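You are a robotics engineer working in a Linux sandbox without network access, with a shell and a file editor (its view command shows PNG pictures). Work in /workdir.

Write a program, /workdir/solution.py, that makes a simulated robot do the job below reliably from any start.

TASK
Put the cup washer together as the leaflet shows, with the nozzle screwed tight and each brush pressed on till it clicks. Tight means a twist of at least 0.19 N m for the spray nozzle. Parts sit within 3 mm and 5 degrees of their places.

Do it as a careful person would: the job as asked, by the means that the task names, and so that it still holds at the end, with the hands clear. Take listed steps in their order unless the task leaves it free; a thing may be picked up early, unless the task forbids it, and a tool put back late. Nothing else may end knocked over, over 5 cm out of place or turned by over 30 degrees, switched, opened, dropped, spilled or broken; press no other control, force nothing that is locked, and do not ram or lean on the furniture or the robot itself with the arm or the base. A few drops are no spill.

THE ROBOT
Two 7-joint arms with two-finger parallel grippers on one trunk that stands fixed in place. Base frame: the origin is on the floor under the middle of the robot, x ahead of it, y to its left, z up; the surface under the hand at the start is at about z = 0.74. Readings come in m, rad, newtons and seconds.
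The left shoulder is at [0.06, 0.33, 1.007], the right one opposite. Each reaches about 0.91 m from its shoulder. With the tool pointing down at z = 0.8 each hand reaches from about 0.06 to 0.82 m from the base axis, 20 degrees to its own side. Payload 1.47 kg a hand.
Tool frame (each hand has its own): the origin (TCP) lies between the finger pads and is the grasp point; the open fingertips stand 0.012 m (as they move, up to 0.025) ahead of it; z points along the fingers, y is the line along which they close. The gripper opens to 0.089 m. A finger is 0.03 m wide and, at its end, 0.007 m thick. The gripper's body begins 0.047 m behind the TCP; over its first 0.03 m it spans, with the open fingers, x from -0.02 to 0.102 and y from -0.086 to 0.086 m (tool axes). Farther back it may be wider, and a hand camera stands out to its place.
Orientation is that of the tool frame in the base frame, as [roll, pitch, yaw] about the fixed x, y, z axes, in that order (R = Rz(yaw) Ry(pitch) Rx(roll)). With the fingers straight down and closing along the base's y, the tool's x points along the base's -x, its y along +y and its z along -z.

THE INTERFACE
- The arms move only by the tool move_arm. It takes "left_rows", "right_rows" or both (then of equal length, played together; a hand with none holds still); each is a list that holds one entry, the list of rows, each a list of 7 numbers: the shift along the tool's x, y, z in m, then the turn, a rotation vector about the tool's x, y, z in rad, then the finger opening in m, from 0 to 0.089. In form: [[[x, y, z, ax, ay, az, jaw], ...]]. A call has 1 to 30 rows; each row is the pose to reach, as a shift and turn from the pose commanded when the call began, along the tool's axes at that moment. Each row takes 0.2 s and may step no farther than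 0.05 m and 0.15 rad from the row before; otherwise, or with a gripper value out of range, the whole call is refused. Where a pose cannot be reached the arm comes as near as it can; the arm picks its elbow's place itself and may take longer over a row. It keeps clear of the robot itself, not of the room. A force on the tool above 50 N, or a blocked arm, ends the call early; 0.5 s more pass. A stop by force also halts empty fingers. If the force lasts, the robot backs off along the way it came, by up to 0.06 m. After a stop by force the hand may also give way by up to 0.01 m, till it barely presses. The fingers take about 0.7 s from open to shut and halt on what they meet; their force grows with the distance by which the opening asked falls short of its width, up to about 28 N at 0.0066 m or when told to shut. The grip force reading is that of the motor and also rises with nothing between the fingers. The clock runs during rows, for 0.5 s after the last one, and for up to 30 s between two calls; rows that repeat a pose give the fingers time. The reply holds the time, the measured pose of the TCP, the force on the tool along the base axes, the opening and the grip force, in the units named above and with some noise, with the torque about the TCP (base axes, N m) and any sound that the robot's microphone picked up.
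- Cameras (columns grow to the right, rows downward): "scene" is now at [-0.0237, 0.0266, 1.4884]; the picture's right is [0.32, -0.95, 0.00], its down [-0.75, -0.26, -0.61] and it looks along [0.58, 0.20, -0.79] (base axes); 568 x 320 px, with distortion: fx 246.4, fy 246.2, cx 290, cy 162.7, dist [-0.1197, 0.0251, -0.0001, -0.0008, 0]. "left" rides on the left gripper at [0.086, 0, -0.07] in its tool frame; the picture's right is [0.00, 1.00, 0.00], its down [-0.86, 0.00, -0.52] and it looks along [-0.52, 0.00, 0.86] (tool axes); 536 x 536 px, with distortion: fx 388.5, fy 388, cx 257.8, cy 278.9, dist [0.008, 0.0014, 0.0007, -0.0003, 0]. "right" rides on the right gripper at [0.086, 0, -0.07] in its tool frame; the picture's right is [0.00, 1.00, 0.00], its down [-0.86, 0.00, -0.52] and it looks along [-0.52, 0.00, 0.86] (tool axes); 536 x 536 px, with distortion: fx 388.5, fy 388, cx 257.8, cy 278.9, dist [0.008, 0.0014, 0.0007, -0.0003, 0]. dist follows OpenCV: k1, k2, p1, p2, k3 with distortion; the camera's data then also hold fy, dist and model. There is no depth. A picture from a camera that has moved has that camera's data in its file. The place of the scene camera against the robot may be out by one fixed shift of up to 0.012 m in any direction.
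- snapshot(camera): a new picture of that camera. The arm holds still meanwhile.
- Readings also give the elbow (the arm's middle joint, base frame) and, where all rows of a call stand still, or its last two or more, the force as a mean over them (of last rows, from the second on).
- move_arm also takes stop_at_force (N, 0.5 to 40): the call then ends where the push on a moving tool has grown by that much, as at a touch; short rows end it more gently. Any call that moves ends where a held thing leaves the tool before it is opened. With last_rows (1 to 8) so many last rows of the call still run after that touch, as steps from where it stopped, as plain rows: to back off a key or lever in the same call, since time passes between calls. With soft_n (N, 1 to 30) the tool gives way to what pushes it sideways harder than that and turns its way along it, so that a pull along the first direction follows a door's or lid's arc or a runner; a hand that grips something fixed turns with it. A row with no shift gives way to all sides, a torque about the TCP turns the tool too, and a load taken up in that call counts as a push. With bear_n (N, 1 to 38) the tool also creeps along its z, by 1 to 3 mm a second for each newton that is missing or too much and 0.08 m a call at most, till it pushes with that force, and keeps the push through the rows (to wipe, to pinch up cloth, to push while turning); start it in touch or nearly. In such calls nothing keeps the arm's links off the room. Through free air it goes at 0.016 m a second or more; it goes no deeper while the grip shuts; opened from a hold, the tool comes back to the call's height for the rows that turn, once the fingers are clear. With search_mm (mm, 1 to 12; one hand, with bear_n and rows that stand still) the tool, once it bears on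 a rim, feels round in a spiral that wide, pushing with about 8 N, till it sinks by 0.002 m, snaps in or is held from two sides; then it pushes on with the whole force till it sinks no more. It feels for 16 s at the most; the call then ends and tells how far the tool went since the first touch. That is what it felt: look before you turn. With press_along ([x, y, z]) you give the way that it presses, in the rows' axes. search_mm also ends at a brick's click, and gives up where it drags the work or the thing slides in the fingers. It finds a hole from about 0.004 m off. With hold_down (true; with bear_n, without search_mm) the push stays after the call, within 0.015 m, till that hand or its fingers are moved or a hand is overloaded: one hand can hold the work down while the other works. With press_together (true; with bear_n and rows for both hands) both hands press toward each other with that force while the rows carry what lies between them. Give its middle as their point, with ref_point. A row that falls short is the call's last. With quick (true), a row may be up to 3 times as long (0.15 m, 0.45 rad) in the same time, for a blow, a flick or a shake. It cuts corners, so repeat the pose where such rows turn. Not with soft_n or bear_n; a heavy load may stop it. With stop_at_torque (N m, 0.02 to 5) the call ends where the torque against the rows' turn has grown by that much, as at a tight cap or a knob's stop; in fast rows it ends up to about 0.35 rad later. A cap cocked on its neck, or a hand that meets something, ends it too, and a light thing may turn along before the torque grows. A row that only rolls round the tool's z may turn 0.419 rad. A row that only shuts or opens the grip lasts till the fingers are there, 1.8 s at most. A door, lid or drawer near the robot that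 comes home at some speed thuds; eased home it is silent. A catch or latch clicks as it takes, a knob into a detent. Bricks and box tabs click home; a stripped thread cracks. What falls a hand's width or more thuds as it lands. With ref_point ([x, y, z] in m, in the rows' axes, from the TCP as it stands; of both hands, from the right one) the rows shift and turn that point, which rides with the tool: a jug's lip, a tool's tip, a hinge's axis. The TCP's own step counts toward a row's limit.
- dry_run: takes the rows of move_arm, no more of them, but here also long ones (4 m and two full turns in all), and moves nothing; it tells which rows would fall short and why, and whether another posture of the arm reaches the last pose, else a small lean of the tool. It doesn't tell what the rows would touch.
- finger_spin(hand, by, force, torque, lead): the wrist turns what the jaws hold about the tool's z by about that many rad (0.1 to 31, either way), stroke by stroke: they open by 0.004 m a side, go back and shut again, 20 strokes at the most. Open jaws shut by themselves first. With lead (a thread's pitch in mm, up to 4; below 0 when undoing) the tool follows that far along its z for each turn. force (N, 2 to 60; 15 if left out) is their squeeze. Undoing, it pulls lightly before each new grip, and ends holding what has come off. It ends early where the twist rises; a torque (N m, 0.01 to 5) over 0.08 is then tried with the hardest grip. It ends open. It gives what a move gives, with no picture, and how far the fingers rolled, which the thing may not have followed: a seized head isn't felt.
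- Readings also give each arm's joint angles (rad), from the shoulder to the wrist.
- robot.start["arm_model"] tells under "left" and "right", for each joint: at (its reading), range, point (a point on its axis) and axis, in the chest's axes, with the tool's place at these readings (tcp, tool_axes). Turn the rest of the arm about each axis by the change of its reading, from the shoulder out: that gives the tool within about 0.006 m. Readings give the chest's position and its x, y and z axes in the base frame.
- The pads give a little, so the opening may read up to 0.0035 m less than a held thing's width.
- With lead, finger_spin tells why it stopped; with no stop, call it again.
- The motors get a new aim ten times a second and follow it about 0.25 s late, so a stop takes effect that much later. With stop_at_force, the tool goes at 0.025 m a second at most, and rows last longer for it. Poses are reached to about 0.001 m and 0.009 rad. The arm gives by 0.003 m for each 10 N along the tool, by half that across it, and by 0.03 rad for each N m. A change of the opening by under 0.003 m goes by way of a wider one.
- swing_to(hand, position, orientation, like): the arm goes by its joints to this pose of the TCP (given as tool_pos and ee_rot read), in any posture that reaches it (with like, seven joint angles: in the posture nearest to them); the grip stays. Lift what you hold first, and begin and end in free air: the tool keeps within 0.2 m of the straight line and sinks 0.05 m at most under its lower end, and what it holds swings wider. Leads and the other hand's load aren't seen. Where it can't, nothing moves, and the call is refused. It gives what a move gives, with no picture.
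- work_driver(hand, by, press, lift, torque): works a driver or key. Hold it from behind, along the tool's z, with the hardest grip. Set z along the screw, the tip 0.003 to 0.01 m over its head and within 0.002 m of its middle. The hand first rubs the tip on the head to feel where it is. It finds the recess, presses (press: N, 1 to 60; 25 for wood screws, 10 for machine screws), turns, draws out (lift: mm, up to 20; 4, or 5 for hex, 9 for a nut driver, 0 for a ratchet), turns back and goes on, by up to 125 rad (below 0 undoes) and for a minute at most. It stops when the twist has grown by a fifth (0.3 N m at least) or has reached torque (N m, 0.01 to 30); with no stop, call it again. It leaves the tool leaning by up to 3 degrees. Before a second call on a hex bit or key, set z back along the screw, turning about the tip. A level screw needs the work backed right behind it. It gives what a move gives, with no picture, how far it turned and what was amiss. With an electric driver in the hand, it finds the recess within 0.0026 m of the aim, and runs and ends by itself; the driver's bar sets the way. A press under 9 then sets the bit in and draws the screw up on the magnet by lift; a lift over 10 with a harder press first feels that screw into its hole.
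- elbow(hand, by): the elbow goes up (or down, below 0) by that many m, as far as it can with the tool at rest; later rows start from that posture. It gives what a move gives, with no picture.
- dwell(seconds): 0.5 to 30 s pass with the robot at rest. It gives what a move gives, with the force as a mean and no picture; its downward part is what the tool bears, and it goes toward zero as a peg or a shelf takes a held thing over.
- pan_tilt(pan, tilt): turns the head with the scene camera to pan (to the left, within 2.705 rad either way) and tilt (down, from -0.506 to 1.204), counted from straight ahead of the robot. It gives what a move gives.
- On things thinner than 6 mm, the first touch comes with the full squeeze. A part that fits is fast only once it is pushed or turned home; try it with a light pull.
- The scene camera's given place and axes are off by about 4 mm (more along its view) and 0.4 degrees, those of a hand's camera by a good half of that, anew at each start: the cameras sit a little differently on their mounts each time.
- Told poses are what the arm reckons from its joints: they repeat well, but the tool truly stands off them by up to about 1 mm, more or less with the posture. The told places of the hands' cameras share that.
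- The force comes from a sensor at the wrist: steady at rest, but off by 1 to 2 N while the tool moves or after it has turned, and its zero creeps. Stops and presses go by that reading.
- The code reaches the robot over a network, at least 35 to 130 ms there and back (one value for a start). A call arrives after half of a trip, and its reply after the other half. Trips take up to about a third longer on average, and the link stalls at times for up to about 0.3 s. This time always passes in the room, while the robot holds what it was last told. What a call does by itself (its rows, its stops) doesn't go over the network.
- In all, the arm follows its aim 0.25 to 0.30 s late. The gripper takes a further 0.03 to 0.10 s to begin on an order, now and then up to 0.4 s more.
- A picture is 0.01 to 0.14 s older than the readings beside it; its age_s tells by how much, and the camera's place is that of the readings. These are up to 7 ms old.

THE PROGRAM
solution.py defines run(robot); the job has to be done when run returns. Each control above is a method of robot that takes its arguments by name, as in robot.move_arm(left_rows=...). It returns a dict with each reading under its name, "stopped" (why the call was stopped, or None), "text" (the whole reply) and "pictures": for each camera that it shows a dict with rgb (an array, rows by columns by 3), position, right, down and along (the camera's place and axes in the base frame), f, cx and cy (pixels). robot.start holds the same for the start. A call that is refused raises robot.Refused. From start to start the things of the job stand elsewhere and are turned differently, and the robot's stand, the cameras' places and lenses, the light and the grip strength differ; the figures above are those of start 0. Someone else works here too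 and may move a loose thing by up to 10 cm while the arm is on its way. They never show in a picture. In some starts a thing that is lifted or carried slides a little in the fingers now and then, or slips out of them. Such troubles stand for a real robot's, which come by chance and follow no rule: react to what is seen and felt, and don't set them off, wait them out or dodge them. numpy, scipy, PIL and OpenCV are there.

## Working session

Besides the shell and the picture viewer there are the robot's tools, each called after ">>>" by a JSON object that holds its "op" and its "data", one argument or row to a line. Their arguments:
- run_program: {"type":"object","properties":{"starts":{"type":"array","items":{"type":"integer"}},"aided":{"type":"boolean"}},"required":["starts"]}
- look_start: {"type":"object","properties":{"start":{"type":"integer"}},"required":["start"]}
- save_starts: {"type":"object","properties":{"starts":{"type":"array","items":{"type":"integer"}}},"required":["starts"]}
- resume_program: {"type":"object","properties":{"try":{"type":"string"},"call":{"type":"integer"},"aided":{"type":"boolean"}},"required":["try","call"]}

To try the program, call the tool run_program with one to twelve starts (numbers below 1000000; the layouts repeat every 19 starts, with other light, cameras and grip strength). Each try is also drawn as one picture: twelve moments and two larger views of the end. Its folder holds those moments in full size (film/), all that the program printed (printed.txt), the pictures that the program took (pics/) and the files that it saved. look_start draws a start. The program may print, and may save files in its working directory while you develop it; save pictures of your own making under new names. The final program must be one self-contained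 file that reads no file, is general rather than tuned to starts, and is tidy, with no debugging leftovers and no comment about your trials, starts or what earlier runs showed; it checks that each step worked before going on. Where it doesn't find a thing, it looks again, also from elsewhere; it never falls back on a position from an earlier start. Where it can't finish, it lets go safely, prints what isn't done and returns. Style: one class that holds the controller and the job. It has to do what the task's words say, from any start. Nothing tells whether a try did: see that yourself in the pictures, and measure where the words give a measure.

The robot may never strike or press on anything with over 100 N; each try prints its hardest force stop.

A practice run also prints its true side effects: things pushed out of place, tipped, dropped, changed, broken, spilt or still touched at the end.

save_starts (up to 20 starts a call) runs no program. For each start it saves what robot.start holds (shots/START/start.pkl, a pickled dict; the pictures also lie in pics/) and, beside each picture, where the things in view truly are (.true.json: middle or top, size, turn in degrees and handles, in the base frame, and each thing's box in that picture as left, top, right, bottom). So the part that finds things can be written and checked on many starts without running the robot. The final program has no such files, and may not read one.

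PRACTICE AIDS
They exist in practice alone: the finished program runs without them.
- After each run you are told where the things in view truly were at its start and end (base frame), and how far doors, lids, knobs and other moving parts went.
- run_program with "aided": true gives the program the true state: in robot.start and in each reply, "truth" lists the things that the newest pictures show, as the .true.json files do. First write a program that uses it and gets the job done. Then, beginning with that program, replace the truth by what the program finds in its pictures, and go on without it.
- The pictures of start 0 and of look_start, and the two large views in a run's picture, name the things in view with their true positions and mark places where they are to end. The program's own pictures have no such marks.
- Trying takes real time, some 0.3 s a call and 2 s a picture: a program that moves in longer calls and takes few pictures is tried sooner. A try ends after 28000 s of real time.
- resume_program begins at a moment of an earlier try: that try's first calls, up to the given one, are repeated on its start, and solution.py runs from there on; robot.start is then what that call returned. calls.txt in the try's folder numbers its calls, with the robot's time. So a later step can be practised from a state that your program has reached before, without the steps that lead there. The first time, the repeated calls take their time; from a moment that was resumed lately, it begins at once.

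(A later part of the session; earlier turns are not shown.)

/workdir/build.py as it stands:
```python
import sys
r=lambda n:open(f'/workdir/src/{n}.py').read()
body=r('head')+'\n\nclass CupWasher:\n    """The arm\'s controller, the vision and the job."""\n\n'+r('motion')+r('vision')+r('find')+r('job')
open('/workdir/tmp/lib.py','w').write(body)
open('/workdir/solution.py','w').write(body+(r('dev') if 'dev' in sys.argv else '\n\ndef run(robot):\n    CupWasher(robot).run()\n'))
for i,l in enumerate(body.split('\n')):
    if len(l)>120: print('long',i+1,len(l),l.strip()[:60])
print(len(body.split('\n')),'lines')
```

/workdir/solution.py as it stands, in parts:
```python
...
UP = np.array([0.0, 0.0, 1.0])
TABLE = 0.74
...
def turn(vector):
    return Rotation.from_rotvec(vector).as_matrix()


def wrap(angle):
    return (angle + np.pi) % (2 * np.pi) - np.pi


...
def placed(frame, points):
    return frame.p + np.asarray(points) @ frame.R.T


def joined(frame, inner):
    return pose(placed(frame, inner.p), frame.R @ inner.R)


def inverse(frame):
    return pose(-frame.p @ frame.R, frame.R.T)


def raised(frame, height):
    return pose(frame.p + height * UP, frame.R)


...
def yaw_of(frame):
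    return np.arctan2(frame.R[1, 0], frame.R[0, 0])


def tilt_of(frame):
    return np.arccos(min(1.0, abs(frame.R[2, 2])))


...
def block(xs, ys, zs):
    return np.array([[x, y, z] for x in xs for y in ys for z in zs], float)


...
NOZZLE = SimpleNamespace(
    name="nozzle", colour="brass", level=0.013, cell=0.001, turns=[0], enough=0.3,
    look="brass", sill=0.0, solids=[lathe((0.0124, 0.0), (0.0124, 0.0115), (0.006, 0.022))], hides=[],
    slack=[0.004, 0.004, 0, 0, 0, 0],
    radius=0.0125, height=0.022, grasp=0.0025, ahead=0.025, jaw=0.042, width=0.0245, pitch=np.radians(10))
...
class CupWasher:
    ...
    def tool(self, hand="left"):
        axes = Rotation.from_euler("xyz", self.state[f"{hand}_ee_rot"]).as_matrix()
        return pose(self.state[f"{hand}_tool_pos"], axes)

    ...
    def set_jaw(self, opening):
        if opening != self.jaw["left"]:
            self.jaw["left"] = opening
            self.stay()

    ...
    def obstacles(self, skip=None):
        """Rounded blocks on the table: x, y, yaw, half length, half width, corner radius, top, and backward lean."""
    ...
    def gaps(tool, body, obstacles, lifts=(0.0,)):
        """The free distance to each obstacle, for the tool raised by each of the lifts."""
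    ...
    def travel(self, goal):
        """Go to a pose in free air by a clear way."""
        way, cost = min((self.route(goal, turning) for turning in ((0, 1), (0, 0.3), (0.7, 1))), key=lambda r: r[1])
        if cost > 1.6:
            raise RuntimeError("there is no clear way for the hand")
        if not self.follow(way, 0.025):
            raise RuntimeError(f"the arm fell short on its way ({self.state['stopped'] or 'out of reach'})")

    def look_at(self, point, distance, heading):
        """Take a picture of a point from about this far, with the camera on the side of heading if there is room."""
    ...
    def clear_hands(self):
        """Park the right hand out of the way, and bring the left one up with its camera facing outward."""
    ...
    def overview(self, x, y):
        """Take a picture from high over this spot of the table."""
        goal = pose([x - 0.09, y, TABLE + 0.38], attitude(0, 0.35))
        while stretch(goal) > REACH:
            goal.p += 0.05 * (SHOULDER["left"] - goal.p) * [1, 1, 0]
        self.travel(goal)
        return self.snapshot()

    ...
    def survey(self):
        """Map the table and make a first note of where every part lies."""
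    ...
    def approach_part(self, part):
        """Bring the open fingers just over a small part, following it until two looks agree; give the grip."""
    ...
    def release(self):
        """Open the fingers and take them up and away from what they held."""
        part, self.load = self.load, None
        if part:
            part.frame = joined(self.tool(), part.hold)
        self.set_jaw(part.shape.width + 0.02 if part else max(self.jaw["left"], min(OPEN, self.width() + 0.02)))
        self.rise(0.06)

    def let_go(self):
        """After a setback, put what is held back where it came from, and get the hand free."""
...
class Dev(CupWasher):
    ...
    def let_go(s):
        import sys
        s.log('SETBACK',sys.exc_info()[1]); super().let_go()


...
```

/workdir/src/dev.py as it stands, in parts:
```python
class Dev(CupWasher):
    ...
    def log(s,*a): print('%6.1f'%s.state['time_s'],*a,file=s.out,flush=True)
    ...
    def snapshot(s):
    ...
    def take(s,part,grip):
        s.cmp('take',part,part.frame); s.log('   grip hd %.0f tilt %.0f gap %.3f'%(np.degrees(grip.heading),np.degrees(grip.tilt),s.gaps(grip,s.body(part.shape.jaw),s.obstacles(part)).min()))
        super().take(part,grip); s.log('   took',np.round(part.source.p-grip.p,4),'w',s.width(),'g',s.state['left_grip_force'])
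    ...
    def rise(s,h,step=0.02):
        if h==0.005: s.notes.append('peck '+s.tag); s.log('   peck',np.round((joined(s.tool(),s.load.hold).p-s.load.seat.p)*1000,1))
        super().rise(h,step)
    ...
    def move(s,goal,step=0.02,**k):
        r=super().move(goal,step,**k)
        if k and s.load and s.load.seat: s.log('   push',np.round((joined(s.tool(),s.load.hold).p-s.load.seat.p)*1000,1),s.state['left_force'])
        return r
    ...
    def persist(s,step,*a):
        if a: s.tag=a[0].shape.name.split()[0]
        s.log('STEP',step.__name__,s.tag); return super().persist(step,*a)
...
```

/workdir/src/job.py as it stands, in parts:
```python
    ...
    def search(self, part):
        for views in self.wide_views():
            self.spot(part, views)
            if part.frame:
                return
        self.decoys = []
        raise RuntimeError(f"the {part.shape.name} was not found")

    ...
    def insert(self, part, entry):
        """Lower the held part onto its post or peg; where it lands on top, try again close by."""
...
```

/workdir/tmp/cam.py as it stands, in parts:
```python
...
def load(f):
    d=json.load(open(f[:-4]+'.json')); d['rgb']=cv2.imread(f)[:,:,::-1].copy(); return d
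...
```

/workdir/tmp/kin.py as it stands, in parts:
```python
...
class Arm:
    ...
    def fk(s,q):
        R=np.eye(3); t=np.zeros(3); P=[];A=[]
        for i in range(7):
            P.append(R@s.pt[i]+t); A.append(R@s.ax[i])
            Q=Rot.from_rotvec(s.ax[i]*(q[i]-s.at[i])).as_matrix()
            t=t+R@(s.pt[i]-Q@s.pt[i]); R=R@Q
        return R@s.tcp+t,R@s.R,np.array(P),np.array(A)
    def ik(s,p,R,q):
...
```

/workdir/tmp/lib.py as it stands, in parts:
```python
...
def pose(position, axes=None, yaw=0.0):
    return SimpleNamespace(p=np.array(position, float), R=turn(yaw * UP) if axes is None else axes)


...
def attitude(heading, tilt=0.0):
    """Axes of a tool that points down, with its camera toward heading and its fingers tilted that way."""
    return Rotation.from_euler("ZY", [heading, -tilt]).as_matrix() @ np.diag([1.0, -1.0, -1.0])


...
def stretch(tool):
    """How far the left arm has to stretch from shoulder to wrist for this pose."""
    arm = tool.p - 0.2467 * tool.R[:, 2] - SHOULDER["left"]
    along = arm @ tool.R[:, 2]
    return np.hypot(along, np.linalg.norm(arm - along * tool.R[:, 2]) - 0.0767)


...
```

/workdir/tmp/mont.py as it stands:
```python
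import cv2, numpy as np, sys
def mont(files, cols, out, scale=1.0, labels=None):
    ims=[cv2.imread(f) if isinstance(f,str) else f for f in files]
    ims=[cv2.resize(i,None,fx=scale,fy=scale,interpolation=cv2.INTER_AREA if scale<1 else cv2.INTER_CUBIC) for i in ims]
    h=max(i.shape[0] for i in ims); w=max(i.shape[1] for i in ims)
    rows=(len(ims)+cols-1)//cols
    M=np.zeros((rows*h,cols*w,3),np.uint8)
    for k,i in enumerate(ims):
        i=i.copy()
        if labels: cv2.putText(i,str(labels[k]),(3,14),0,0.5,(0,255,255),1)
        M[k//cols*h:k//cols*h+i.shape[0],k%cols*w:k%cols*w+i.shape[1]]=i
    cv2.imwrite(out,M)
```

View /workdir/tmp/a.png

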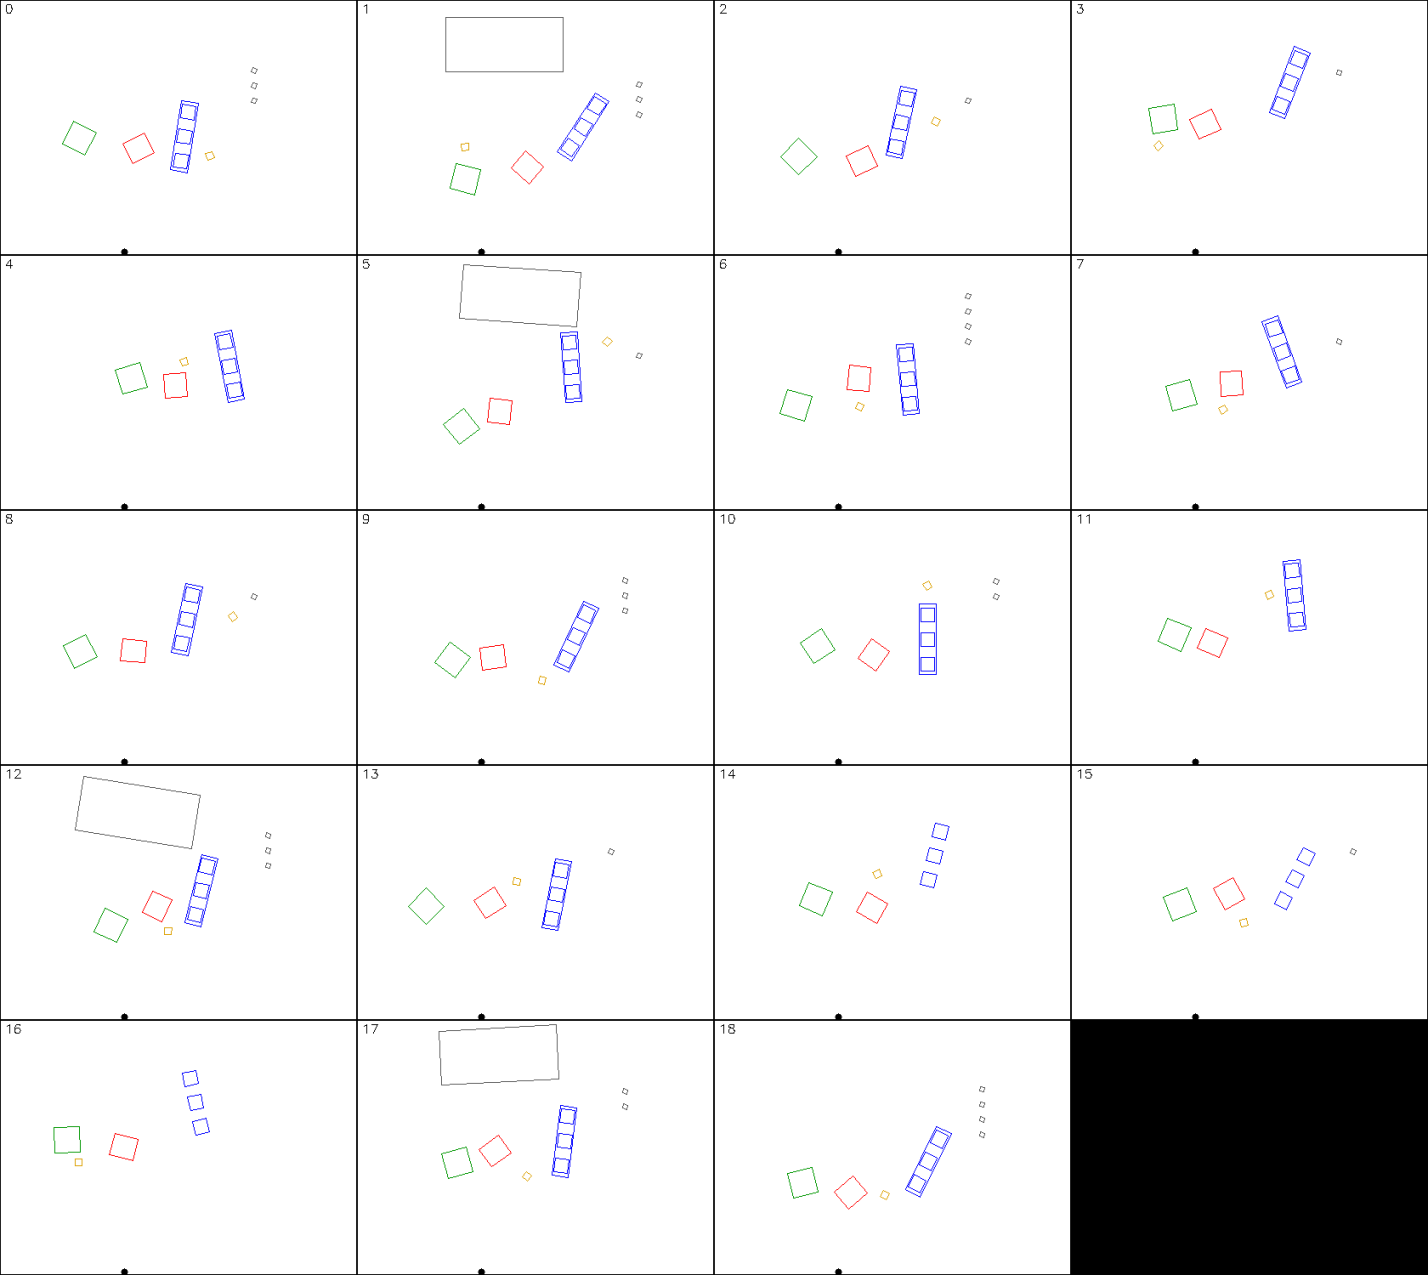

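```bash
cd /workdir && ls tmp/*.py; python - <<'E'
import pickle,numpy as np,glob,re
s=pickle.load(open('shots/0/start.pkl','rb'))
m=s['arm_model']['left']
print(m if not isinstance(m,dict) else {k:v for k,v in m.items()})
for r in sorted(glob.glob('runs/014_*')+glob.glob('runs/013_*')):
    for l in open(r+'/log.txt'):
        if ' plate ' in l: print(r[5:],l.strip()[:140])
E
```

```text
tmp/aided.py
tmp/aided_sol.py
tmp/base.py
tmp/cam.py
tmp/col.py
tmp/ed.py
tmp/exp1.py
tmp/fing.py
tmp/kin.py
tmp/last.py
tmp/lib.py
tmp/mont.py
tmp/rep.py
tmp/t1.py
tmp/t10.py
tmp/t11.py
tmp/t12.py
tmp/t13.py
tmp/t2.py
tmp/t3.py
tmp/t4.py
tmp/t5.py
tmp/t6.py
tmp/t7.py
tmp/t8.py
tmp/t9.py
tmp/vt.py
{'at': [-0.96255, -0.75643, 0.56077, 2.15321, 0.37333, 1.65649, 2.6433], 'range': [[-3.05433, 3.05433], [-2.02458, 2.05949], [-3.05433, 3.05433], [-0.05236, 3.15905], [-3.05433, 3.05433], [-1.65806, 3.10669], [-3.05433, 3.05433]], 'point': [[0.06, 0.33, 0.0], [0.06, 0.33, 0.0], [-0.0549, 0.165, 0.2131], [-0.0135, 0.1756, 0.2436], [0.2941, 0.3114, 0.3447], [0.2941, 0.3114, 0.3447], [0.3607, 0.3481, 0.2477]], 'axis': [[0.0, 0.0, -1.0], [-0.8206, 0.5714, 0.0], [0.3922, 0.5632, -0.7273], [-0.4739, 0.8014, 0.365], [-0.8742, -0.4781, -0.0854], [-0.48, 0.8773, 0.0018], [0.001, -0.0015, 1.0]], 'slides': [False, False, False, False, False, False, False], 'tcp': [0.3605, 0.3483, 0.0979], 'tool_axes': [[-1.0, -0.0024, 0.001], [-0.0024, 1.0, 0.0015], [-0.001, 0.0015, -1.0]]}
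013_start0 46.9 plate [0.5746 0.4038 0.74  ] -89.89 q0.97 mount [-4.   0.2  0.2 -3.   0.4  3. ] wall 0.201 leaflet [(np.float64(-0.29), np.float64(0.10
013_start10 49.0 plate [0.6252 0.3048 0.74  ] -89.85 q0.98 mount [ 1.9  0.  -2.  -0.6 -1.5 -3.3] wall 0.202 leaflet [(np.float64(-0.29), np.float64(0.14
014_start1 46.8 plate [0.5263 0.3024 0.74  ] -89.99 q0.97 mount [ 0.4 -1.8 -0.4  0.5 -4.5 -5.8] wall 0.199 leaflet 0.184
014_start11 49.9 plate [0.6744 0.3529 0.74  ] -89.98 q0.98 mount [ 4.   0.9 -2.9 -3.1  2.7 -1.5] wall 0.199 leaflet 0.122
014_start12 46.6 plate [0.5754 0.3528 0.74  ] -90.02 q0.97 mount [-2.2  0.3  0.8  0.7  4.4  0.6] wall 0.200 leaflet 0.092
014_start13 47.0 plate [0.6247 0.4027 0.74  ] -90.00 q0.97 mount [-0.4  2.5  0.6  0.9  1.6  0.3] wall 0.202 leaflet 0.106
014_start2 46.5 plate [0.5759 0.404  0.74  ] -90.02 q0.98 mount [-3.5  0.6  4.7  0.8 -6.8  3.8] wall 0.203 leaflet 0.142
014_start3 47.7 plate [0.6753 0.3527 0.74  ] -90.17 q0.98 mount [ 4.   0.9  0.3  2.5  0.5 -3.6] wall 0.200 leaflet 0.143
014_start4 48.1 plate [0.6751 0.3028 0.74  ] -90.05 q0.98 mount [-2.1 -1.7  0.2  0.3 -5.6 -0.4] wall 0.198 leaflet 0.082
014_start5 45.4 plate [0.5755 0.3025 0.74  ] -90.07 q0.97 mount [-2.8  0.7  0.2  2.7  2.   4.6] wall 0.198 leaflet 0.134
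014_start6 49.2 plate [0.6241 0.4028 0.74  ] -90.08 q0.98 mount [-0.7 -0.2 -3.6 -0.1  3.9  3.3] wall 0.200 leaflet 0.086
014_start7 48.4 plate [0.6245 0.3548 0.74  ] -89.94 q0.95 mount [ 0.4 -0.9 -2.9 -3.2 -2.5 -1.7] wall 0.202 leaflet 0.163
014_start8 50.2 plate [0.6251 0.404  0.74  ] -90.03 q0.98 mount [ 1.2  0.4 -2.   1.6 -2.6 -1.1] wall 0.200 leaflet 0.118
014_start9 46.4 plate [0.5745 0.3526 0.74  ] -90.08 q0.98 mount [ 0.8  0.6 -2.2 -2.  -1.8 -5.2] wall 0.203 leaflet 0.088
```

```bash
cd /workdir && cat tmp/kin.py | head -60
```

```text
import numpy as np, pickle
from scipy.spatial.transform import Rotation as Rot
class Arm:
    def __init__(s,start,h):
        m=start['arm_model'][h]; s.at=np.array(m['at']); s.rng=np.array(m['range']); s.pt=np.array(m['point'])+start['chest position']
        s.ax=np.array(m['axis']); s.ax/=np.linalg.norm(s.ax,axis=1)[:,None]; s.tcp=np.array(m['tcp'])+start['chest position']; s.R=np.array(m['tool_axes']).T
    def fk(s,q):
        R=np.eye(3); t=np.zeros(3); P=[];A=[]
        for i in range(7):
            P.append(R@s.pt[i]+t); A.append(R@s.ax[i])
            Q=Rot.from_rotvec(s.ax[i]*(q[i]-s.at[i])).as_matrix()
            t=t+R@(s.pt[i]-Q@s.pt[i]); R=R@Q
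        return R@s.tcp+t,R@s.R,np.array(P),np.array(A)
    def ik(s,p,R,q):
        q=q.copy()
        for it in range(80):
            x,Q,P,A=s.fk(q); e=np.r_[p-x,0.3*Rot.from_matrix(R@Q.T).as_rotvec()]
            if np.linalg.norm(e)<2e-4: break
            J=np.r_[np.cross(A,x-P).T,0.3*A.T]
            dq=J.T@np.linalg.solve(J@J.T+1e-4*np.eye(6),e); dq*=min(1,0.3/np.abs(dq).max())
            q=q+dq; q[:6]=np.clip(q[:6],s.rng[:6,0],s.rng[:6,1])
        return q,np.linalg.norm(e)
```

```bash
cd /workdir && cat > tmp/t14.py <<'E'
import sys; sys.path.insert(0,'tmp')
from vt import *
from kin import Arm
st=pickle.load(open('shots/0/start.pkl','rb')); A=Arm(st,'left')
for post in ((0.525,0.30),(0.575,0.40),(0.675,0.30)):
  spot=np.array([post[0]-0.15,post[1]-0.03,0.752])
  print('spot',spot)
  for hd in (-90,-60,-30,0,30,60,90):
    out=[]
    for tilt in (-30,30,45,60):
        R0=attitude(np.radians(hd),0); q=np.array([0,0.1,0,2.1,0,1.0,np.radians(hd)]); q,e=A.ik(spot+[0,0,0.06],R0,q)
        for t in np.linspace(0,tilt,7):
            R=attitude(np.radians(hd),np.radians(t)); q,e=A.ik(spot-0.02*R[:,2],R,q)
        P=A.fk(q)[2]
        out.append('%3d: e%.3f st%.2f J3 %5.2f J4 %.2f J5 %5.2f J6 %.2f ey%5.2f'%(tilt,e,stretch(pose(spot-0.02*R[:,2],R)),q[2],q[3],q[4],q[5],P[3][1]-post[1]))
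    print('%4d'%hd,' | '.join(out[i] for i in (0,2,3)))
E
python tmp/t14.py
```

```text
spot [0.38 0.27 0.75]
 -90 -30: e0.000 st0.30 J3  0.26 J4 2.56 J5 -0.70 J6 0.84 ey-0.00 |  45: e0.000 st0.27 J3 -0.20 J4 2.61 J5  1.05 J6 0.96 ey 0.05 |  60: e0.000 st0.30 J3 -0.24 J4 2.48 J5  1.08 J6 1.25 ey 0.07
 -60 -30: e0.000 st0.35 J3  0.19 J4 2.39 J5 -0.43 J6 0.99 ey-0.00 |  45: e0.000 st0.18 J3 -0.34 J4 2.85 J5  1.60 J6 0.74 ey 0.04 |  60: e0.000 st0.20 J3 -0.46 J4 2.80 J5  1.61 J6 1.15 ey 0.05
 -30 -30: e0.000 st0.38 J3  0.13 J4 2.29 J5 -0.18 J6 1.07 ey 0.00 |  45: e0.000 st0.13 J3 -0.52 J4 2.96 J5  2.49 J6 0.53 ey 0.04 |  60: e0.000 st0.13 J3 -0.69 J4 3.07 J5  2.40 J6 1.10 ey 0.03
   0 -30: e0.000 st0.39 J3  0.08 J4 2.27 J5  0.05 J6 1.08 ey 0.02 |  45: e0.000 st0.14 J3  2.39 J4 3.15 J5  0.06 J6 -1.22 ey-0.19 |  60: e0.000 st0.13 J3  2.73 J4 3.05 J5  0.57 J6 -1.56 ey-0.24
  30 -30: e0.000 st0.36 J3  0.02 J4 2.36 J5  0.30 J6 1.01 ey 0.03 |  45: e0.000 st0.16 J3  0.64 J4 2.90 J5 -1.82 J6 0.67 ey 0.00 |  60: e0.000 st0.17 J3  0.76 J4 2.89 J5 -1.81 J6 1.19 ey-0.01
  60 -30: e0.000 st0.31 J3 -0.05 J4 2.51 J5  0.58 J6 0.87 ey 0.04 |  45: e0.000 st0.24 J3  0.45 J4 2.68 J5 -1.20 J6 0.93 ey-0.01 |  60: e0.000 st0.27 J3  0.48 J4 2.57 J5 -1.26 J6 1.28 ey-0.04
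  90 -30: e0.000 st0.25 J3 -0.12 J4 2.70 J5  0.93 J6 0.68 ey 0.03 |  45: e0.000 st0.33 J3  0.30 J4 2.41 J5 -0.80 J6 1.13 ey-0.03 |  60: e0.000 st0.38 J3  0.30 J4 2.24 J5 -0.85 J6 1.41 ey-0.06
spot [0.42 0.37 0.75]
 -90 -30: e0.000 st0.30 J3 -0.07 J4 2.53 J5 -0.84 J6 0.71 ey-0.09 |  45: e0.000 st0.36 J3 -0.06 J4 2.31 J5  0.81 J6 1.08 ey-0.00 |  60: e0.000 st0.40 J3 -0.06 J4 2.15 J5  0.85 J6 1.34 ey 0.04
 -60 -30: e0.000 st0.37 J3 -0.05 J4 2.33 J5 -0.50 J6 0.92 ey-0.09 |  45: e0.000 st0.27 J3 -0.08 J4 2.59 J5  1.27 J6 0.85 ey-0.02 |  60: e0.000 st0.29 J3 -0.12 J4 2.51 J5  1.31 J6 1.14 ey 0.02
 -30 -30: e0.000 st0.41 J3 -0.05 J4 2.16 J5 -0.25 J6 1.08 ey-0.08 |  45: e0.000 st0.19 J3 -0.05 J4 2.78 J5  1.97 J6 0.63 ey-0.05 |  60: e0.000 st0.19 J3 -0.16 J4 2.81 J5  1.97 J6 1.03 ey-0.02
   0 -30: e0.000 st0.43 J3 -0.05 J4 2.08 J5 -0.02 J6 1.15 ey-0.06 |  45: e0.000 st0.17 J3 -0.32 J4 2.83 J5  2.92 J6 0.49 ey-0.06 |  60: e0.014 st0.18 J3  0.28 J4 2.92 J5 -0.28 J6 -1.66 ey 0.08
  30 -30: e0.000 st0.42 J3 -0.05 J4 2.11 J5  0.19 J6 1.13 ey-0.04 |  45: e0.000 st0.17 J3 -0.08 J4 2.81 J5 -2.35 J6 0.55 ey-0.07 |  60: e0.000 st0.17 J3  0.03 J4 2.90 J5 -2.32 J6 1.00 ey-0.09
  60 -30: e0.000 st0.39 J3 -0.05 J4 2.25 J5  0.43 J6 1.01 ey-0.03 |  45: e0.000 st0.23 J3 -0.03 J4 2.68 J5 -1.52 J6 0.74 ey-0.09 |  60: e0.000 st0.24 J3  0.05 J4 2.64 J5 -1.55 J6 1.05 ey-0.13
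  90 -30: e0.000 st0.33 J3 -0.04 J4 2.44 J5  0.71 J6 0.82 ey-0.03 |  45: e0.000 st0.32 J3 -0.04 J4 2.43 J5 -0.95 J6 0.96 ey-0.11 |  60: e0.000 st0.36 J3 -0.02 J4 2.31 J5 -0.99 J6 1.21 ey-0.15
spot [0.53 0.27 0.75]
 -90 -30: e0.000 st0.43 J3 -0.15 J4 2.08 J5 -0.56 J6 0.88 ey-0.04 |  45: e0.000 st0.41 J3  0.37 J4 2.12 J5  0.79 J6 0.88 ey 0.11 |  60: e0.000 st0.43 J3  0.39 J4 2.02 J5  0.85 J6 1.08 ey 0.15
 -60 -30: e0.000 st0.49 J3 -0.07 J4 1.83 J5 -0.34 J6 1.14 ey-0.04 |  45: e0.000 st0.32 J3  0.74 J4 2.40 J5  1.33 J6 0.45 ey 0.13 |  60: e0.000 st0.32 J3  0.74 J4 2.37 J5  1.43 J6 0.65 ey 0.17
 -30 -30: e0.000 st0.53 J3 -0.00 J4 1.64 J5 -0.16 J6 1.32 ey-0.02 |  45: e0.000 st0.26 J3  1.15 J4 2.71 J5  0.31 J6 -0.64 ey 0.24 |  60: e0.000 st0.26 J3  1.02 J4 2.74 J5 -0.11 J6 -0.79 ey 0.30
   0 -30: e0.000 st0.54 J3  0.06 J4 1.60 J5  0.02 J6 1.35 ey 0.01 |  45: e0.000 st0.26 J3 -0.62 J4 2.74 J5 -0.07 J6 -0.87 ey-0.10 |  60: e0.000 st0.26 J3 -0.52 J4 2.70 J5  0.18 J6 -1.31 ey-0.14
  30 -30: e0.000 st0.51 J3  0.12 J4 1.72 J5  0.19 J6 1.24 ey 0.05 |  45: e0.000 st0.28 J3 -0.84 J4 2.42 J5 -1.88 J6 0.30 ey-0.09 |  60: e0.000 st0.28 J3 -0.78 J4 2.47 J5 -1.95 J6 0.60 ey-0.13
  60 -30: e0.000 st0.46 J3  0.20 J4 1.95 J5  0.39 J6 1.00 ey 0.07 |  45: e0.000 st0.36 J3 -0.37 J4 2.28 J5 -1.09 J6 0.73 ey-0.07 |  60: e0.000 st0.38 J3 -0.38 J4 2.21 J5 -1.18 J6 0.94 ey-0.12
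  90 -30: e0.000 st0.39 J3  0.32 J4 2.20 J5  0.64 J6 0.70 ey 0.08 |  45: e0.000 st0.46 J3 -0.18 J4 1.94 J5 -0.67 J6 1.10 ey-0.08 |  60: e0.000 st0.49 J3 -0.21 J4 1.78 J5 -0.73 J6 1.33 ey-0.12
```

```bash
cd /workdir && cp src/dev.py tmp/dev_base.py && cat > tmp/exp2.py <<'E'


def resting(point, heading, tilt):
    axes = Rotation.from_euler("ZY", [heading, tilt]).as_matrix()
    middle = axes @ [0, 0, NOZZLE.height / 2]
    return pose(point - [*middle[:2], (NOZZLE.solids[0] @ axes[2]).min()], axes)


class Exp(Dev):
    def pinch(s, frame, heading, tilt):
        axes = attitude(heading, tilt)
        k = placed(frame, [0, 0, 0.006])
        low = (placed(frame, NOZZLE.solids[0])[:, 2]).min()
        depth = min(0.007, (k[2] - low - 0.0025 - 0.0145 * abs(np.sin(tilt))) / np.cos(tilt))
        return pose(k - (0.025 - depth) * axes[:, 2], axes)

    def truth_of(s):
        return [t for t in s.truth if 'nozzle' in t['name']]

    def pics(s, part, tag, hd):
        s.tag = tag
        c = placed(part.frame, [0, 0, 0.011])
        for h, d in ((0, 0.13), (90, 0.13), (-70, 0.18)):
            s.look_at(c, d, np.radians(h + s.rng.uniform(-30, 30)))
            t = s.truth_of()
            s.log('STATE', tag, 'hd %.0f' % np.degrees(hd), np.round(c, 4), t and {k: t[0][k] for k in ('centre', 'yaw', 'tilt', 'size')})
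        s.overview(s.plate.p[0], s.plate.p[1] - 0.03)
        return t[0]

    def run(s):
        s.rng = np.random.default_rng(int(1e6 * s.state['left_tool_pos'][0]))
        strainer, star, noz = s.parts[:3]
        s.clear_hands(); s.survey(); s.persist(s.put_on_post, strainer); s.persist(s.put_on_post, star)
        s.tag = 'nozzle'
        s.take(noz, s.approach_part(noz))
        spot = np.array([s.plate.p[0] - 0.155, s.plate.p[1] - 0.0, TABLE])
        H = np.radians(90)
        def lay(frame):
            goal = joined(frame, inverse(noz.hold))
            low = placed(goal, block([-0.015, 0.015], [0], [0.025]))[:, 2].min()
            lift = max(0, TABLE + 0.002 - low)
            s.log('LAY lift %.4f tilt %.0f' % (lift, np.degrees(tilt_of(goal))), 'gap %.3f' % s.gaps(goal, s.body(0.04), s.obstacles())[0][1:].min())
            s.travel(raised(goal, lift + 0.03))
            s.move(raised(goal, lift), 0.003, stop_at_force=4)
            s.log('   joints', s.state['left_joint angles'], 'elbow', s.state['left_elbow'], s.state['left_force'])
            s.release(); noz.frame = frame
        def pick(heading, tilt):
            g = s.pinch(noz.frame, heading, tilt); g.heading, g.tilt = heading, tilt
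            s.set_jaw(0.042); s.travel(raised(g, 0.04)); s.snapshot(); s.take(noz, g); s.snapshot()
        f = joined(s.tool(), noz.hold)
        lay(pose(spot, turn((H - yaw_of(s.tool())) * UP) @ f.R))
        noz.frame = resting(spot, H, 0)
        t = s.pics(noz, 'T000', H)
        # (pick heading, pick tilt, tip heading, nozzle tilt)
        for ph, pt, th, T in ((90, -15, -90, 70), (90, -20, -90, 129), (90, -15, -90, 180), (90, -30, 90, 90), (90, -25, 90, 20)):
            hd = yaw_of(noz.frame); T0 = np.radians(t['tilt'])
            if T == 90:
                hd = H
            noz.frame = resting(np.r_[t['centre'][:2], TABLE], hd, T0)
            pick(np.radians(ph), np.radians(pt))
            lay(resting(spot, np.radians(th), np.radians(T)))
            t = s.pics(noz, 'T%03d' % T, np.radians(th))
            noz.frame = resting(np.r_[t['centre'][:2], TABLE], np.radians(th), np.radians(min(89, t['tilt'])))


def run(robot):
    d = Exp(robot)
    try: d.run()
    except Exception as e:
        import traceback; traceback.print_exc(); d.load=None; d.set_jaw(0.05); d.rise(0.05)
    print('elbow %.3f t %.0f' % (d.elb, d.state['time_s']), d.notes[:8])
E
python build.py dev && cat tmp/exp2.py >> solution.py
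```

```text
long 943 124 if self.load or self.jaw["left"] == 0 or self.gaps(self.tool
1029 lines
```

>>> {"op": "run_program", "data": {
  "starts": [14,15],
  "aided": true
}}

```text
start 14: the program ran to its end; ended at 122 s after 74 calls; force stops 0; side effects: none; picture: runs/015_start14/film.png
truly, at the start (base frame, m): round strainer middle [0.481, 0.41, 0.748], turned -113.0 degrees; rinser star middle [0.45, 0.209, 0.748], turned 60.0 degrees; spray nozzle middle [0.571, 0.19, 0.751], turned -154.0 degrees; short brush middle [0.55, 0.007, 0.818], turned 76.0 degrees; tall brush middle [0.721, -0.035, 0.836], turned 76.0 degrees; short brush middle [0.635, -0.014, 0.818], turned 76.0 degrees
truly, at the end (base frame, m): round strainer middle [0.675, 0.354, 0.768], turned -113.0 degrees; rinser star middle [0.675, 0.354, 0.784], turned 30.0 degrees; spray nozzle middle [0.518, 0.327, 0.751], turned -101.0 degrees; short brush middle [0.55, 0.007, 0.818], turned 76.0 degrees; tall brush middle [0.721, -0.035, 0.836], turned 76.0 degrees; short brush middle [0.635, -0.014, 0.818], turned 76.0 degrees; brush rest middle [0.635, -0.014, 0.755], turned -104.0 degrees; cup washer leaflet middle [0.945, 0.292, 0.873], turned -83.0 degrees
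Traceback (most recent call last):
  File "solution.py", line 1163, in run
    try: d.run()
         ~~~~~^^
  File "solution.py", line 1146, in run
    lay(pose(spot, turn((H - yaw_of(s.tool())) * UP) @ f.R))
    ~~~^^^^^^^^^^^^^^^^^^^^^^^^^^^^^^^^^^^^^^^^^^^^^^^^^^^^^
  File "solution.py", line 1138, in lay
    s.travel(raised(goal, lift + 0.03))
    ~~~~~~~~^^^^^^^^^^^^^^^^^^^^^^^^^^^
  File "solution.py", line 332, in travel
    if not self.follow(way, 0.025):
           ~~~~~~~~~~~^^^^^^^^^^^^
  File "solution.py", line 1085, in follow
    return super().follow(way,step,hand,**k)
           ~~~~~~~~~~~~~~^^^^^^^^^^^^^^^^^^^
  File "solution.py", line 211, in follow
    reply = self.call("move_arm", **{f"{hand}_rows": [np.array(rows).tolist()]}, **options)
  File "solution.py", line 1036, in call
    try: return super().call(control,**k)
                ~~~~~~~~~~~~^^^^^^^^^^^^^
  File "solution.py", line 184, in call
    raise RuntimeError(f"the {part.shape.name} slipped out of the fingers")
RuntimeError: the nozzle slipped out of the fingers
elbow 0.208 t 122 []

start 15: the program ran to its end; ended at 165 s after 101 calls; force stops 0; side effects: none; picture: runs/015_start15/film.png
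truly, at the start (base frame, m): round strainer middle [0.462, 0.385, 0.748], turned 111.0 degrees; rinser star middle [0.5, 0.209, 0.748], turned 30.0 degrees; spray nozzle middle [0.398, 0.156, 0.751], turned -165.0 degrees; short brush middle [0.475, 0.015, 0.818], turned 63.0 degrees; tall brush middle [0.632, -0.066, 0.836], turned 63.0 degrees; short brush middle [0.553, -0.026, 0.818], turned 63.0 degrees; red line plug middle [0.65, -0.233, 0.748], turned -18.0 degrees
truly, at the end (base frame, m): round strainer middle [0.625, 0.304, 0.768], turned 112.0 degrees; rinser star middle [0.626, 0.303, 0.784], turned 30.0 degrees; spray nozzle middle [0.496, 0.28, 0.751], turned -88.0 degrees; short brush middle [0.475, 0.015, 0.818], turned 61.0 degrees; tall brush middle [0.632, -0.066, 0.836], turned 63.0 degrees; short brush middle [0.553, -0.026, 0.818], turned 63.0 degrees; brush rest middle [0.553, -0.026, 0.755], turned -117.0 degrees; cup washer leaflet middle [0.878, 0.187, 0.873], turned -97.0 degrees
Traceback (most recent call last):
  File "solution.py", line 1163, in run
    try: d.run()
         ~~~~~^^
  File "solution.py", line 1156, in run
    lay(resting(spot, np.radians(th), np.radians(T)))
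    ~~~^^^^^^^^^^^^^^^^^^^^^^^^^^^^^^^^^^^^^^^^^^^^^^
  File "solution.py", line 1138, in lay
    s.travel(raised(goal, lift + 0.03))
    ~~~~~~~~^^^^^^^^^^^^^^^^^^^^^^^^^^^
  File "solution.py", line 332, in travel
    if not self.follow(way, 0.025):
           ~~~~~~~~~~~^^^^^^^^^^^^
  File "solution.py", line 1085, in follow
    return super().follow(way,step,hand,**k)
           ~~~~~~~~~~~~~~^^^^^^^^^^^^^^^^^^^
  File "solution.py", line 211, in follow
    reply = self.call("move_arm", **{f"{hand}_rows": [np.array(rows).tolist()]}, **options)
  File "solution.py", line 1036, in call
    try: return super().call(control,**k)
                ~~~~~~~~~~~~^^^^^^^^^^^^^
  File "solution.py", line 184, in call
    raise RuntimeError(f"the {part.shape.name} slipped out of the fingers")
RuntimeError: the nozzle slipped out of the fingers
elbow 0.157 t 165 ['163 the left wrist leant on something, up to 70 N', '163 stopped in row 13 (left hand): the arm was blocked (hand on something ', '164 the left wrist leant on something, up to 9 N', '165 the left wrist leant on something, up to 5 N']
```

```bash
cd /workdir && tail -12 runs/015_start14/log.txt | cut -c1-220; echo; awk '/take nozzle/{f=1} f' runs/015_start15/log.txt | cut -c1-420 | sed 's/array//g'; ls runs/015_start15 runs/015_start15/film | grep -v '^d0' | head -30
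```

```text
 104.8    travel [0.571 0.187 0.847] top 0.870 hd 22
 107.6   pic 20 nozzle_inspect [0.571 0.188 0.848] hd 22 tilt 0 J3 0.12
 107.6      meas [-0.3 -0.5  0. ] q1.00
 107.6 inspect 0.0035 done=False nozzle [0.5709 0.1907 0.74  ] yaw 0.0 tilt 0.0 q 1.00 s -1.00 ('err', array([-0.1,  0.7,  0. ]), -154.0, 0)
 109.3   pic 21 nozzle_inspect [0.571 0.191 0.796] hd 23 tilt 0 J3 0.11
 109.3      meas [0.2 0.1 0. ] q1.00
 109.3 inspect 0.0002 done=False nozzle [0.5711 0.1908 0.74  ] yaw 0.0 tilt 0.0 q 1.00 s -1.00 ('err', array([0.1, 0.8, 0. ]), -154.0, 0)
 109.3 take nozzle [0.5711 0.1908 0.74  ] yaw 0.0 tilt 0.0 q 1.00 s -1.00 ('err', array([0.1, 0.8, 0. ]), -154.0, 0)
 109.3    grip hd 22 tilt 0 gap 0.022
 116.3    took [ 0.0004 -0.0002 -0.0003] w 0.0241 g 25.5
 116.3 LAY lift 0.0000 tilt 0 gap 0.049
 116.3    travel [0.52  0.354 0.797] top 0.799 hd 90

 110.3 take nozzle [0.3984 0.1558 0.74  ] yaw 0.0 tilt 0.0 q 0.99 s -1.00 ('err', ([ 0.4, -0.2,  0. ]), -165.0, 0)
 110.3    grip hd 15 tilt 0 gap 0.029
 117.1    took [ 0.     -0.0006 -0.0001] w 0.024 g 27.6
 117.1 LAY lift 0.0000 tilt 0 gap 0.049
 117.1    travel [0.47  0.302 0.797] top 0.800 hd 90
 123.3    push [-155.5    0.   -57.8] [0.4, -0.2, -0.1]
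 123.3    joints [0.086, 0.204, -0.017, 2.459, -0.002, 0.489, 1.641] elbow [0.1699, 0.3211, 1.283] [0.4, -0.2, -0.1]
 125.9    travel [0.452 0.307 0.792] top 0.827 hd -14
 129.7   pic 23 T000_look_at [0.452 0.307 0.792] hd -14 tilt 0 J3 0.05
 129.7 STATE T000 hd 90 [0.4701 0.3024 0.751 ] {'centre': [0.47, 0.302, 0.751], 'yaw': -90.0, 'tilt': 0, 'size': [0.025, 0.024, 0.022]}
 129.7    travel [0.47  0.284 0.792] top 0.804 hd 89
 133.7   pic 24 T000_look_at [0.47  0.284 0.792] hd 89 tilt 0 J3 -0.02
 133.7 STATE T000 hd 90 [0.4701 0.3024 0.751 ] {'centre': [0.47, 0.302, 0.751], 'yaw': -90.0, 'tilt': 0, 'size': [0.025, 0.024, 0.022]}
 133.7    travel [0.471 0.295 0.835] top 0.835 hd -80
 140.2   pic 25 T000_look_at [0.472 0.295 0.836] hd -79 tilt 0 J3 0.11
 140.2 STATE T000 hd 90 [0.4701 0.3024 0.751 ] {'centre': [0.47, 0.302, 0.751], 'yaw': -90.0, 'tilt': 0, 'size': [0.025, 0.024, 0.022]}
 140.2    travel [0.535 0.272 1.12 ] top 1.120 hd 0
 143.8   pic 26 T000_overview [0.536 0.273 1.12 ] hd -0 tilt 20 J3 0.22
 144.9    travel [0.47  0.309 0.81 ] top 1.120 hd 90
 148.6   pic 27 T000_pick [0.469 0.307 0.81 ] hd 90 tilt 15 J3 0.20
 148.6 take nozzle [0.47  0.302 0.74 ] yaw 90.0 tilt 0.0 q -1.00 s -1.00 ('err', ([0., 0., 0.]), -90.0, 0)
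 148.6    grip hd 90 tilt -15 gap 0.029
 155.7    took [-0.0007  0.0002 -0.0005] w 0.024 g 28.1
 155.7   pic 28 T000_pick [0.47  0.308 0.802] hd 90 tilt 15 J3 0.19
 155.7 LAY lift 0.0035 tilt 85 gap -0.066
 155.7    travel [0.47  0.282 0.789] top 0.839 hd -90
 162.7   ! move_arm ['the left wrist leant on something, up to 70 N', 'stopped in row 13 (left hand): the arm was blocked (hand on something outside); the commanded pose is now the measured one'] [0.4817 0.2765 0.8441] w 0.0 tq 0.0
 163.9   ! move_arm ['the left wrist leant on something, up to 9 N'] [0.4819 0.2756 0.8439] w 0.05 tq 0.04
 165.4   ! move_arm ['the left wrist leant on something, up to 5 N'] [0.4812 0.2762 0.8929] w 0.05 tq 0.04
runs/015_start15:
calls.txt
film
film.png
log.txt
pics
printed.txt
solution.py

runs/015_start15/film:
00_0s.png
01_12s.png
02_32s.png
03_45s.png
04_57s.png
05_72s.png
06_91s.png
07_104s.png
08_117s.png
09_130s.png
10_154s.png
11_165s.png
```

View /workdir/runs/015_start15/film.png

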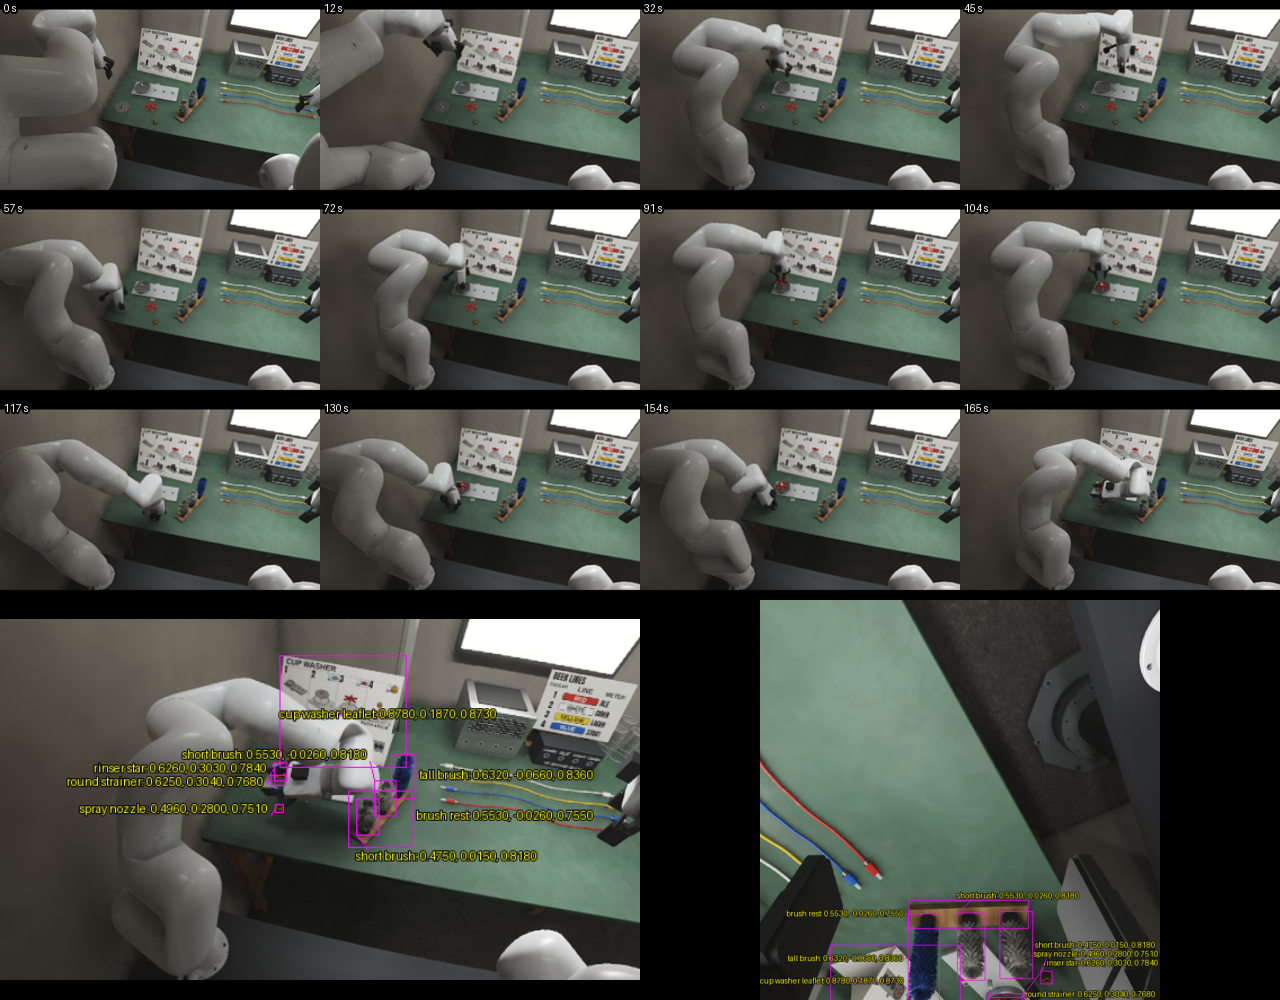

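```bash
cd /workdir && python - <<'E'
import glob,re,json
for r in sorted(glob.glob('runs/01[345]_*')):
    out={}
    for l in open(r+'/log.txt'):
        m=re.search(r'held (\w+) .*array\(\[\s*(\S+)\s*,\s*(\S+)\s*,\s*(\S+)\s*\]\), \S+, (\d+)',l)
        if m: out.setdefault(m[1][:4],[]).append('%s/%s'%(m[4].rstrip('.'),m[5]) if m[5]!='0' else m[4].rstrip('.'))
        if 'slipped' in l: out.setdefault(l.split()[3][:4],[]).append('OUT')
        m=re.search(r'took .* w (\S+) g (\S+)',l)
        if m: out.setdefault('g',[]).append(m[2])
    print(r[5:].ljust(12),' | '.join(k+' '+' '.join(v[:9] if k!='g' else v[:3]) for k,v in out.items()))
E
```

```text
013_start0   g 28.2 28.6 27.6 | stra 1.3 0.9 | star -0 -0.3/1 | nozz 0.3/1 0.4 | tall -0.6 0 | shor 0.6 -0.3 -0.3 -0.1
013_start10  g 27.5 27.8 28.5 | stra 0.2 0.8 | star -0.4 -0.5 | nozz -0.3 -0.3 | tall -0.1 -0.4/1 | shor -0.2 -0.4/1 -0.1 -0.3
014_start1   g 23.2 22.8 23.6 | stra 0.7 0.8 OUT | star -1 -1.7/1 | nozz -0.3 -0 | tall 5.7 5.7 | shor -0.2 0.1/1 -0.5 11.8/1 0.7 0.3
014_start11  g 28.0 27.8 27.9 | stra 0.4 1.1/1 | star -0.3 -0.7/1 | nozz 0.3 -0.6/1 | tall -0 25.2/1 19/2 10.2/1 | shor 0.6 0 -0.3 -0.5
014_start12  g 27.9 27.7 28.5 | stra 0.9 0.7 | star -0.7 -1/1 | nozz 0.3 -0/1 | tall 17.4/1 17.5 0.1 -0.6 | shor -0.4 0.2 -0.7 -0.2
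014_start13  g 27.4 27.7 28.3 | stra 0.1 -0.1 | star -0 0.3/1 | nozz 0.2 0.2 -0.4/1 | tall 0 -0.3 | shor 0 -0.3 0 0
014_start2   g 23.1 23.0 22.8 | stra -0.4 0.1 | star -0.9 -0.5/1 | nozz 0 OUT
014_start3   g 27.8 27.6 28.1 | stra 0.4 0.5 | star -0.8 -1.4/1 | nozz -0.1 0.4 | tall -0.4/1 -0.6/1 | shor 0.1 0.1 -0.3 0.6
014_start4   g 23.9 23.9 23.5 | stra 0.7 0.5 | star -1 -1.1 | nozz 0.4 -0.2 | tall 0.5 0.8 | shor -0.2 -0.3 -0.5 -0.5
014_start5   g 28.4 27.5 27.8 | stra 0.7/1 0.6/1 | star -0.8 -0.6/1 -1.2/1 | nozz OUT -0.1 2.2/2 | tall -0.4/1 -0.1/1 | shor 0.6 1.5 0.6 -0.3
014_start6   g 28.2 27.8 27.9 | stra 0.7 0.2 | star -0.1 -0.3 | nozz -0.2 OUT -3.8/128 OUT
014_start7   g 28.0 28.1 27.9 | stra 0.6 1 | star -0 -0.8 | nozz 0.5 0 | tall 0.2/1 -0/1 | shor -0.2 -0.4/1 -0.1/1 0.1
014_start8   g 19.6 19.5 19.3 | stra 1.2 0.1 | star -0.7 -1.5/1 | nozz 0.4 -0.2 | tall -0.2/1 -0.3/1 | shor 0 0.1 0.1 0.3
014_start9   g 27.8 27.9 27.9 | stra 0.7 0.7 | star -0.5 -0.5 | nozz 0.1 -0.7 | tall 0 -0.8 | shor 0.4 0.4 0.6 -0.5
015_start14  g 26.1 26.0 25.5 | stra -0.5 0.2 | star -0.5 -0.8/1
015_start15  g 27.9 27.6 27.6 | stra 0.1 0.9 | star -0.2 -1.1/1
```

```bash
cd /workdir && python - <<'E'
s=open('tmp/exp2.py').read()
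a=s.index("        s.tag = 'nozzle'"); b=s.index("def run(robot)")
s=s[:a]+'''        spot = np.array([s.plate.p[0] - 0.155, s.plate.p[1] - 0.0, TABLE])
        def lay(heading, tilt):
            axes = attitude(np.radians(heading), np.radians(tilt))
            inner = joined(pose(np.zeros(3), axes), noz.hold)
            goal = pose(spot - [*placed(inner, [0, 0, 0.011])[:2], placed(inner, NOZZLE.solids[0])[:, 2].min()], axes)
            low = placed(goal, block([-0.015, 0.015], [0], [0.025]))[:, 2].min()
            lift = max(0, TABLE + 0.002 - low)
            gap = s.gaps(raised(goal, lift), s.body(0.04)[:-1], s.obstacles())[0][1:].min()
            s.log('LAY lift %.4f tilt %.0f' % (lift, np.degrees(tilt_of(goal))), 'gap %.3f' % gap, 'nozzle tilt %.0f' % np.degrees(np.arccos(inner.R[2, 2])))
            assert gap > 0.005
            s.travel(raised(goal, lift + 0.03))
            s.move(raised(goal, lift), 0.003, stop_at_force=4)
            s.log('   joints', s.state['left_joint angles'], 'elbow', s.state['left_elbow'], s.state['left_force'])
            s.release(); noz.frame = joined(goal, noz.hold)
            return np.arctan2(inner.R[1, 2], inner.R[0, 2])
        def pick(heading, tilt):
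            g = s.pinch(noz.frame, heading, tilt); g.heading, g.tilt = heading, tilt
            s.set_jaw(0.042); s.travel(raised(g, 0.04)); s.snapshot(); s.take(noz, g); s.snapshot()
        for _ in range(3):
            try:
                s.tag = 'nozzle'
                s.take(noz, s.approach_part(noz)); hd = lay(90, 0); break
            except RuntimeError as e: print(e); s.let_go()
        t = s.pics(noz, 'T000', hd)
        # wanted nozzle tilt at release, pick tilt, heading of the set-down
        for T, pt, H in ((75, -25, 70), (129, -20, 80), (180, -15, -90), (100, -30, 75), (25, -20, 85)):
            T0 = t['tilt']; up = T < T0
            ph = np.degrees(hd) + (0 if up else 180)
            if T0 in (0, 180): ph = s.rng.uniform(-60, 30); hd = np.radians(ph + (0 if up else 180))
            ph = np.degrees(wrap(np.radians(ph)))
            noz.frame = resting(np.r_[t['centre'][:2], TABLE], hd, np.radians(T0))
            pick(np.radians(ph), np.radians(pt))
            hd = lay(H, pt + abs(T - T0))
            noz.frame = resting(spot, hd, np.radians(T))
            t = s.pics(noz, 'T%03d' % T, hd)


'''+s[b:]
open('tmp/exp2.py','w').write(s)
E
python build.py dev && cat tmp/exp2.py >> solution.py
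```

```text
long 943 124 if self.load or self.jaw["left"] == 0 or self.gaps(self.tool
1029 lines
```

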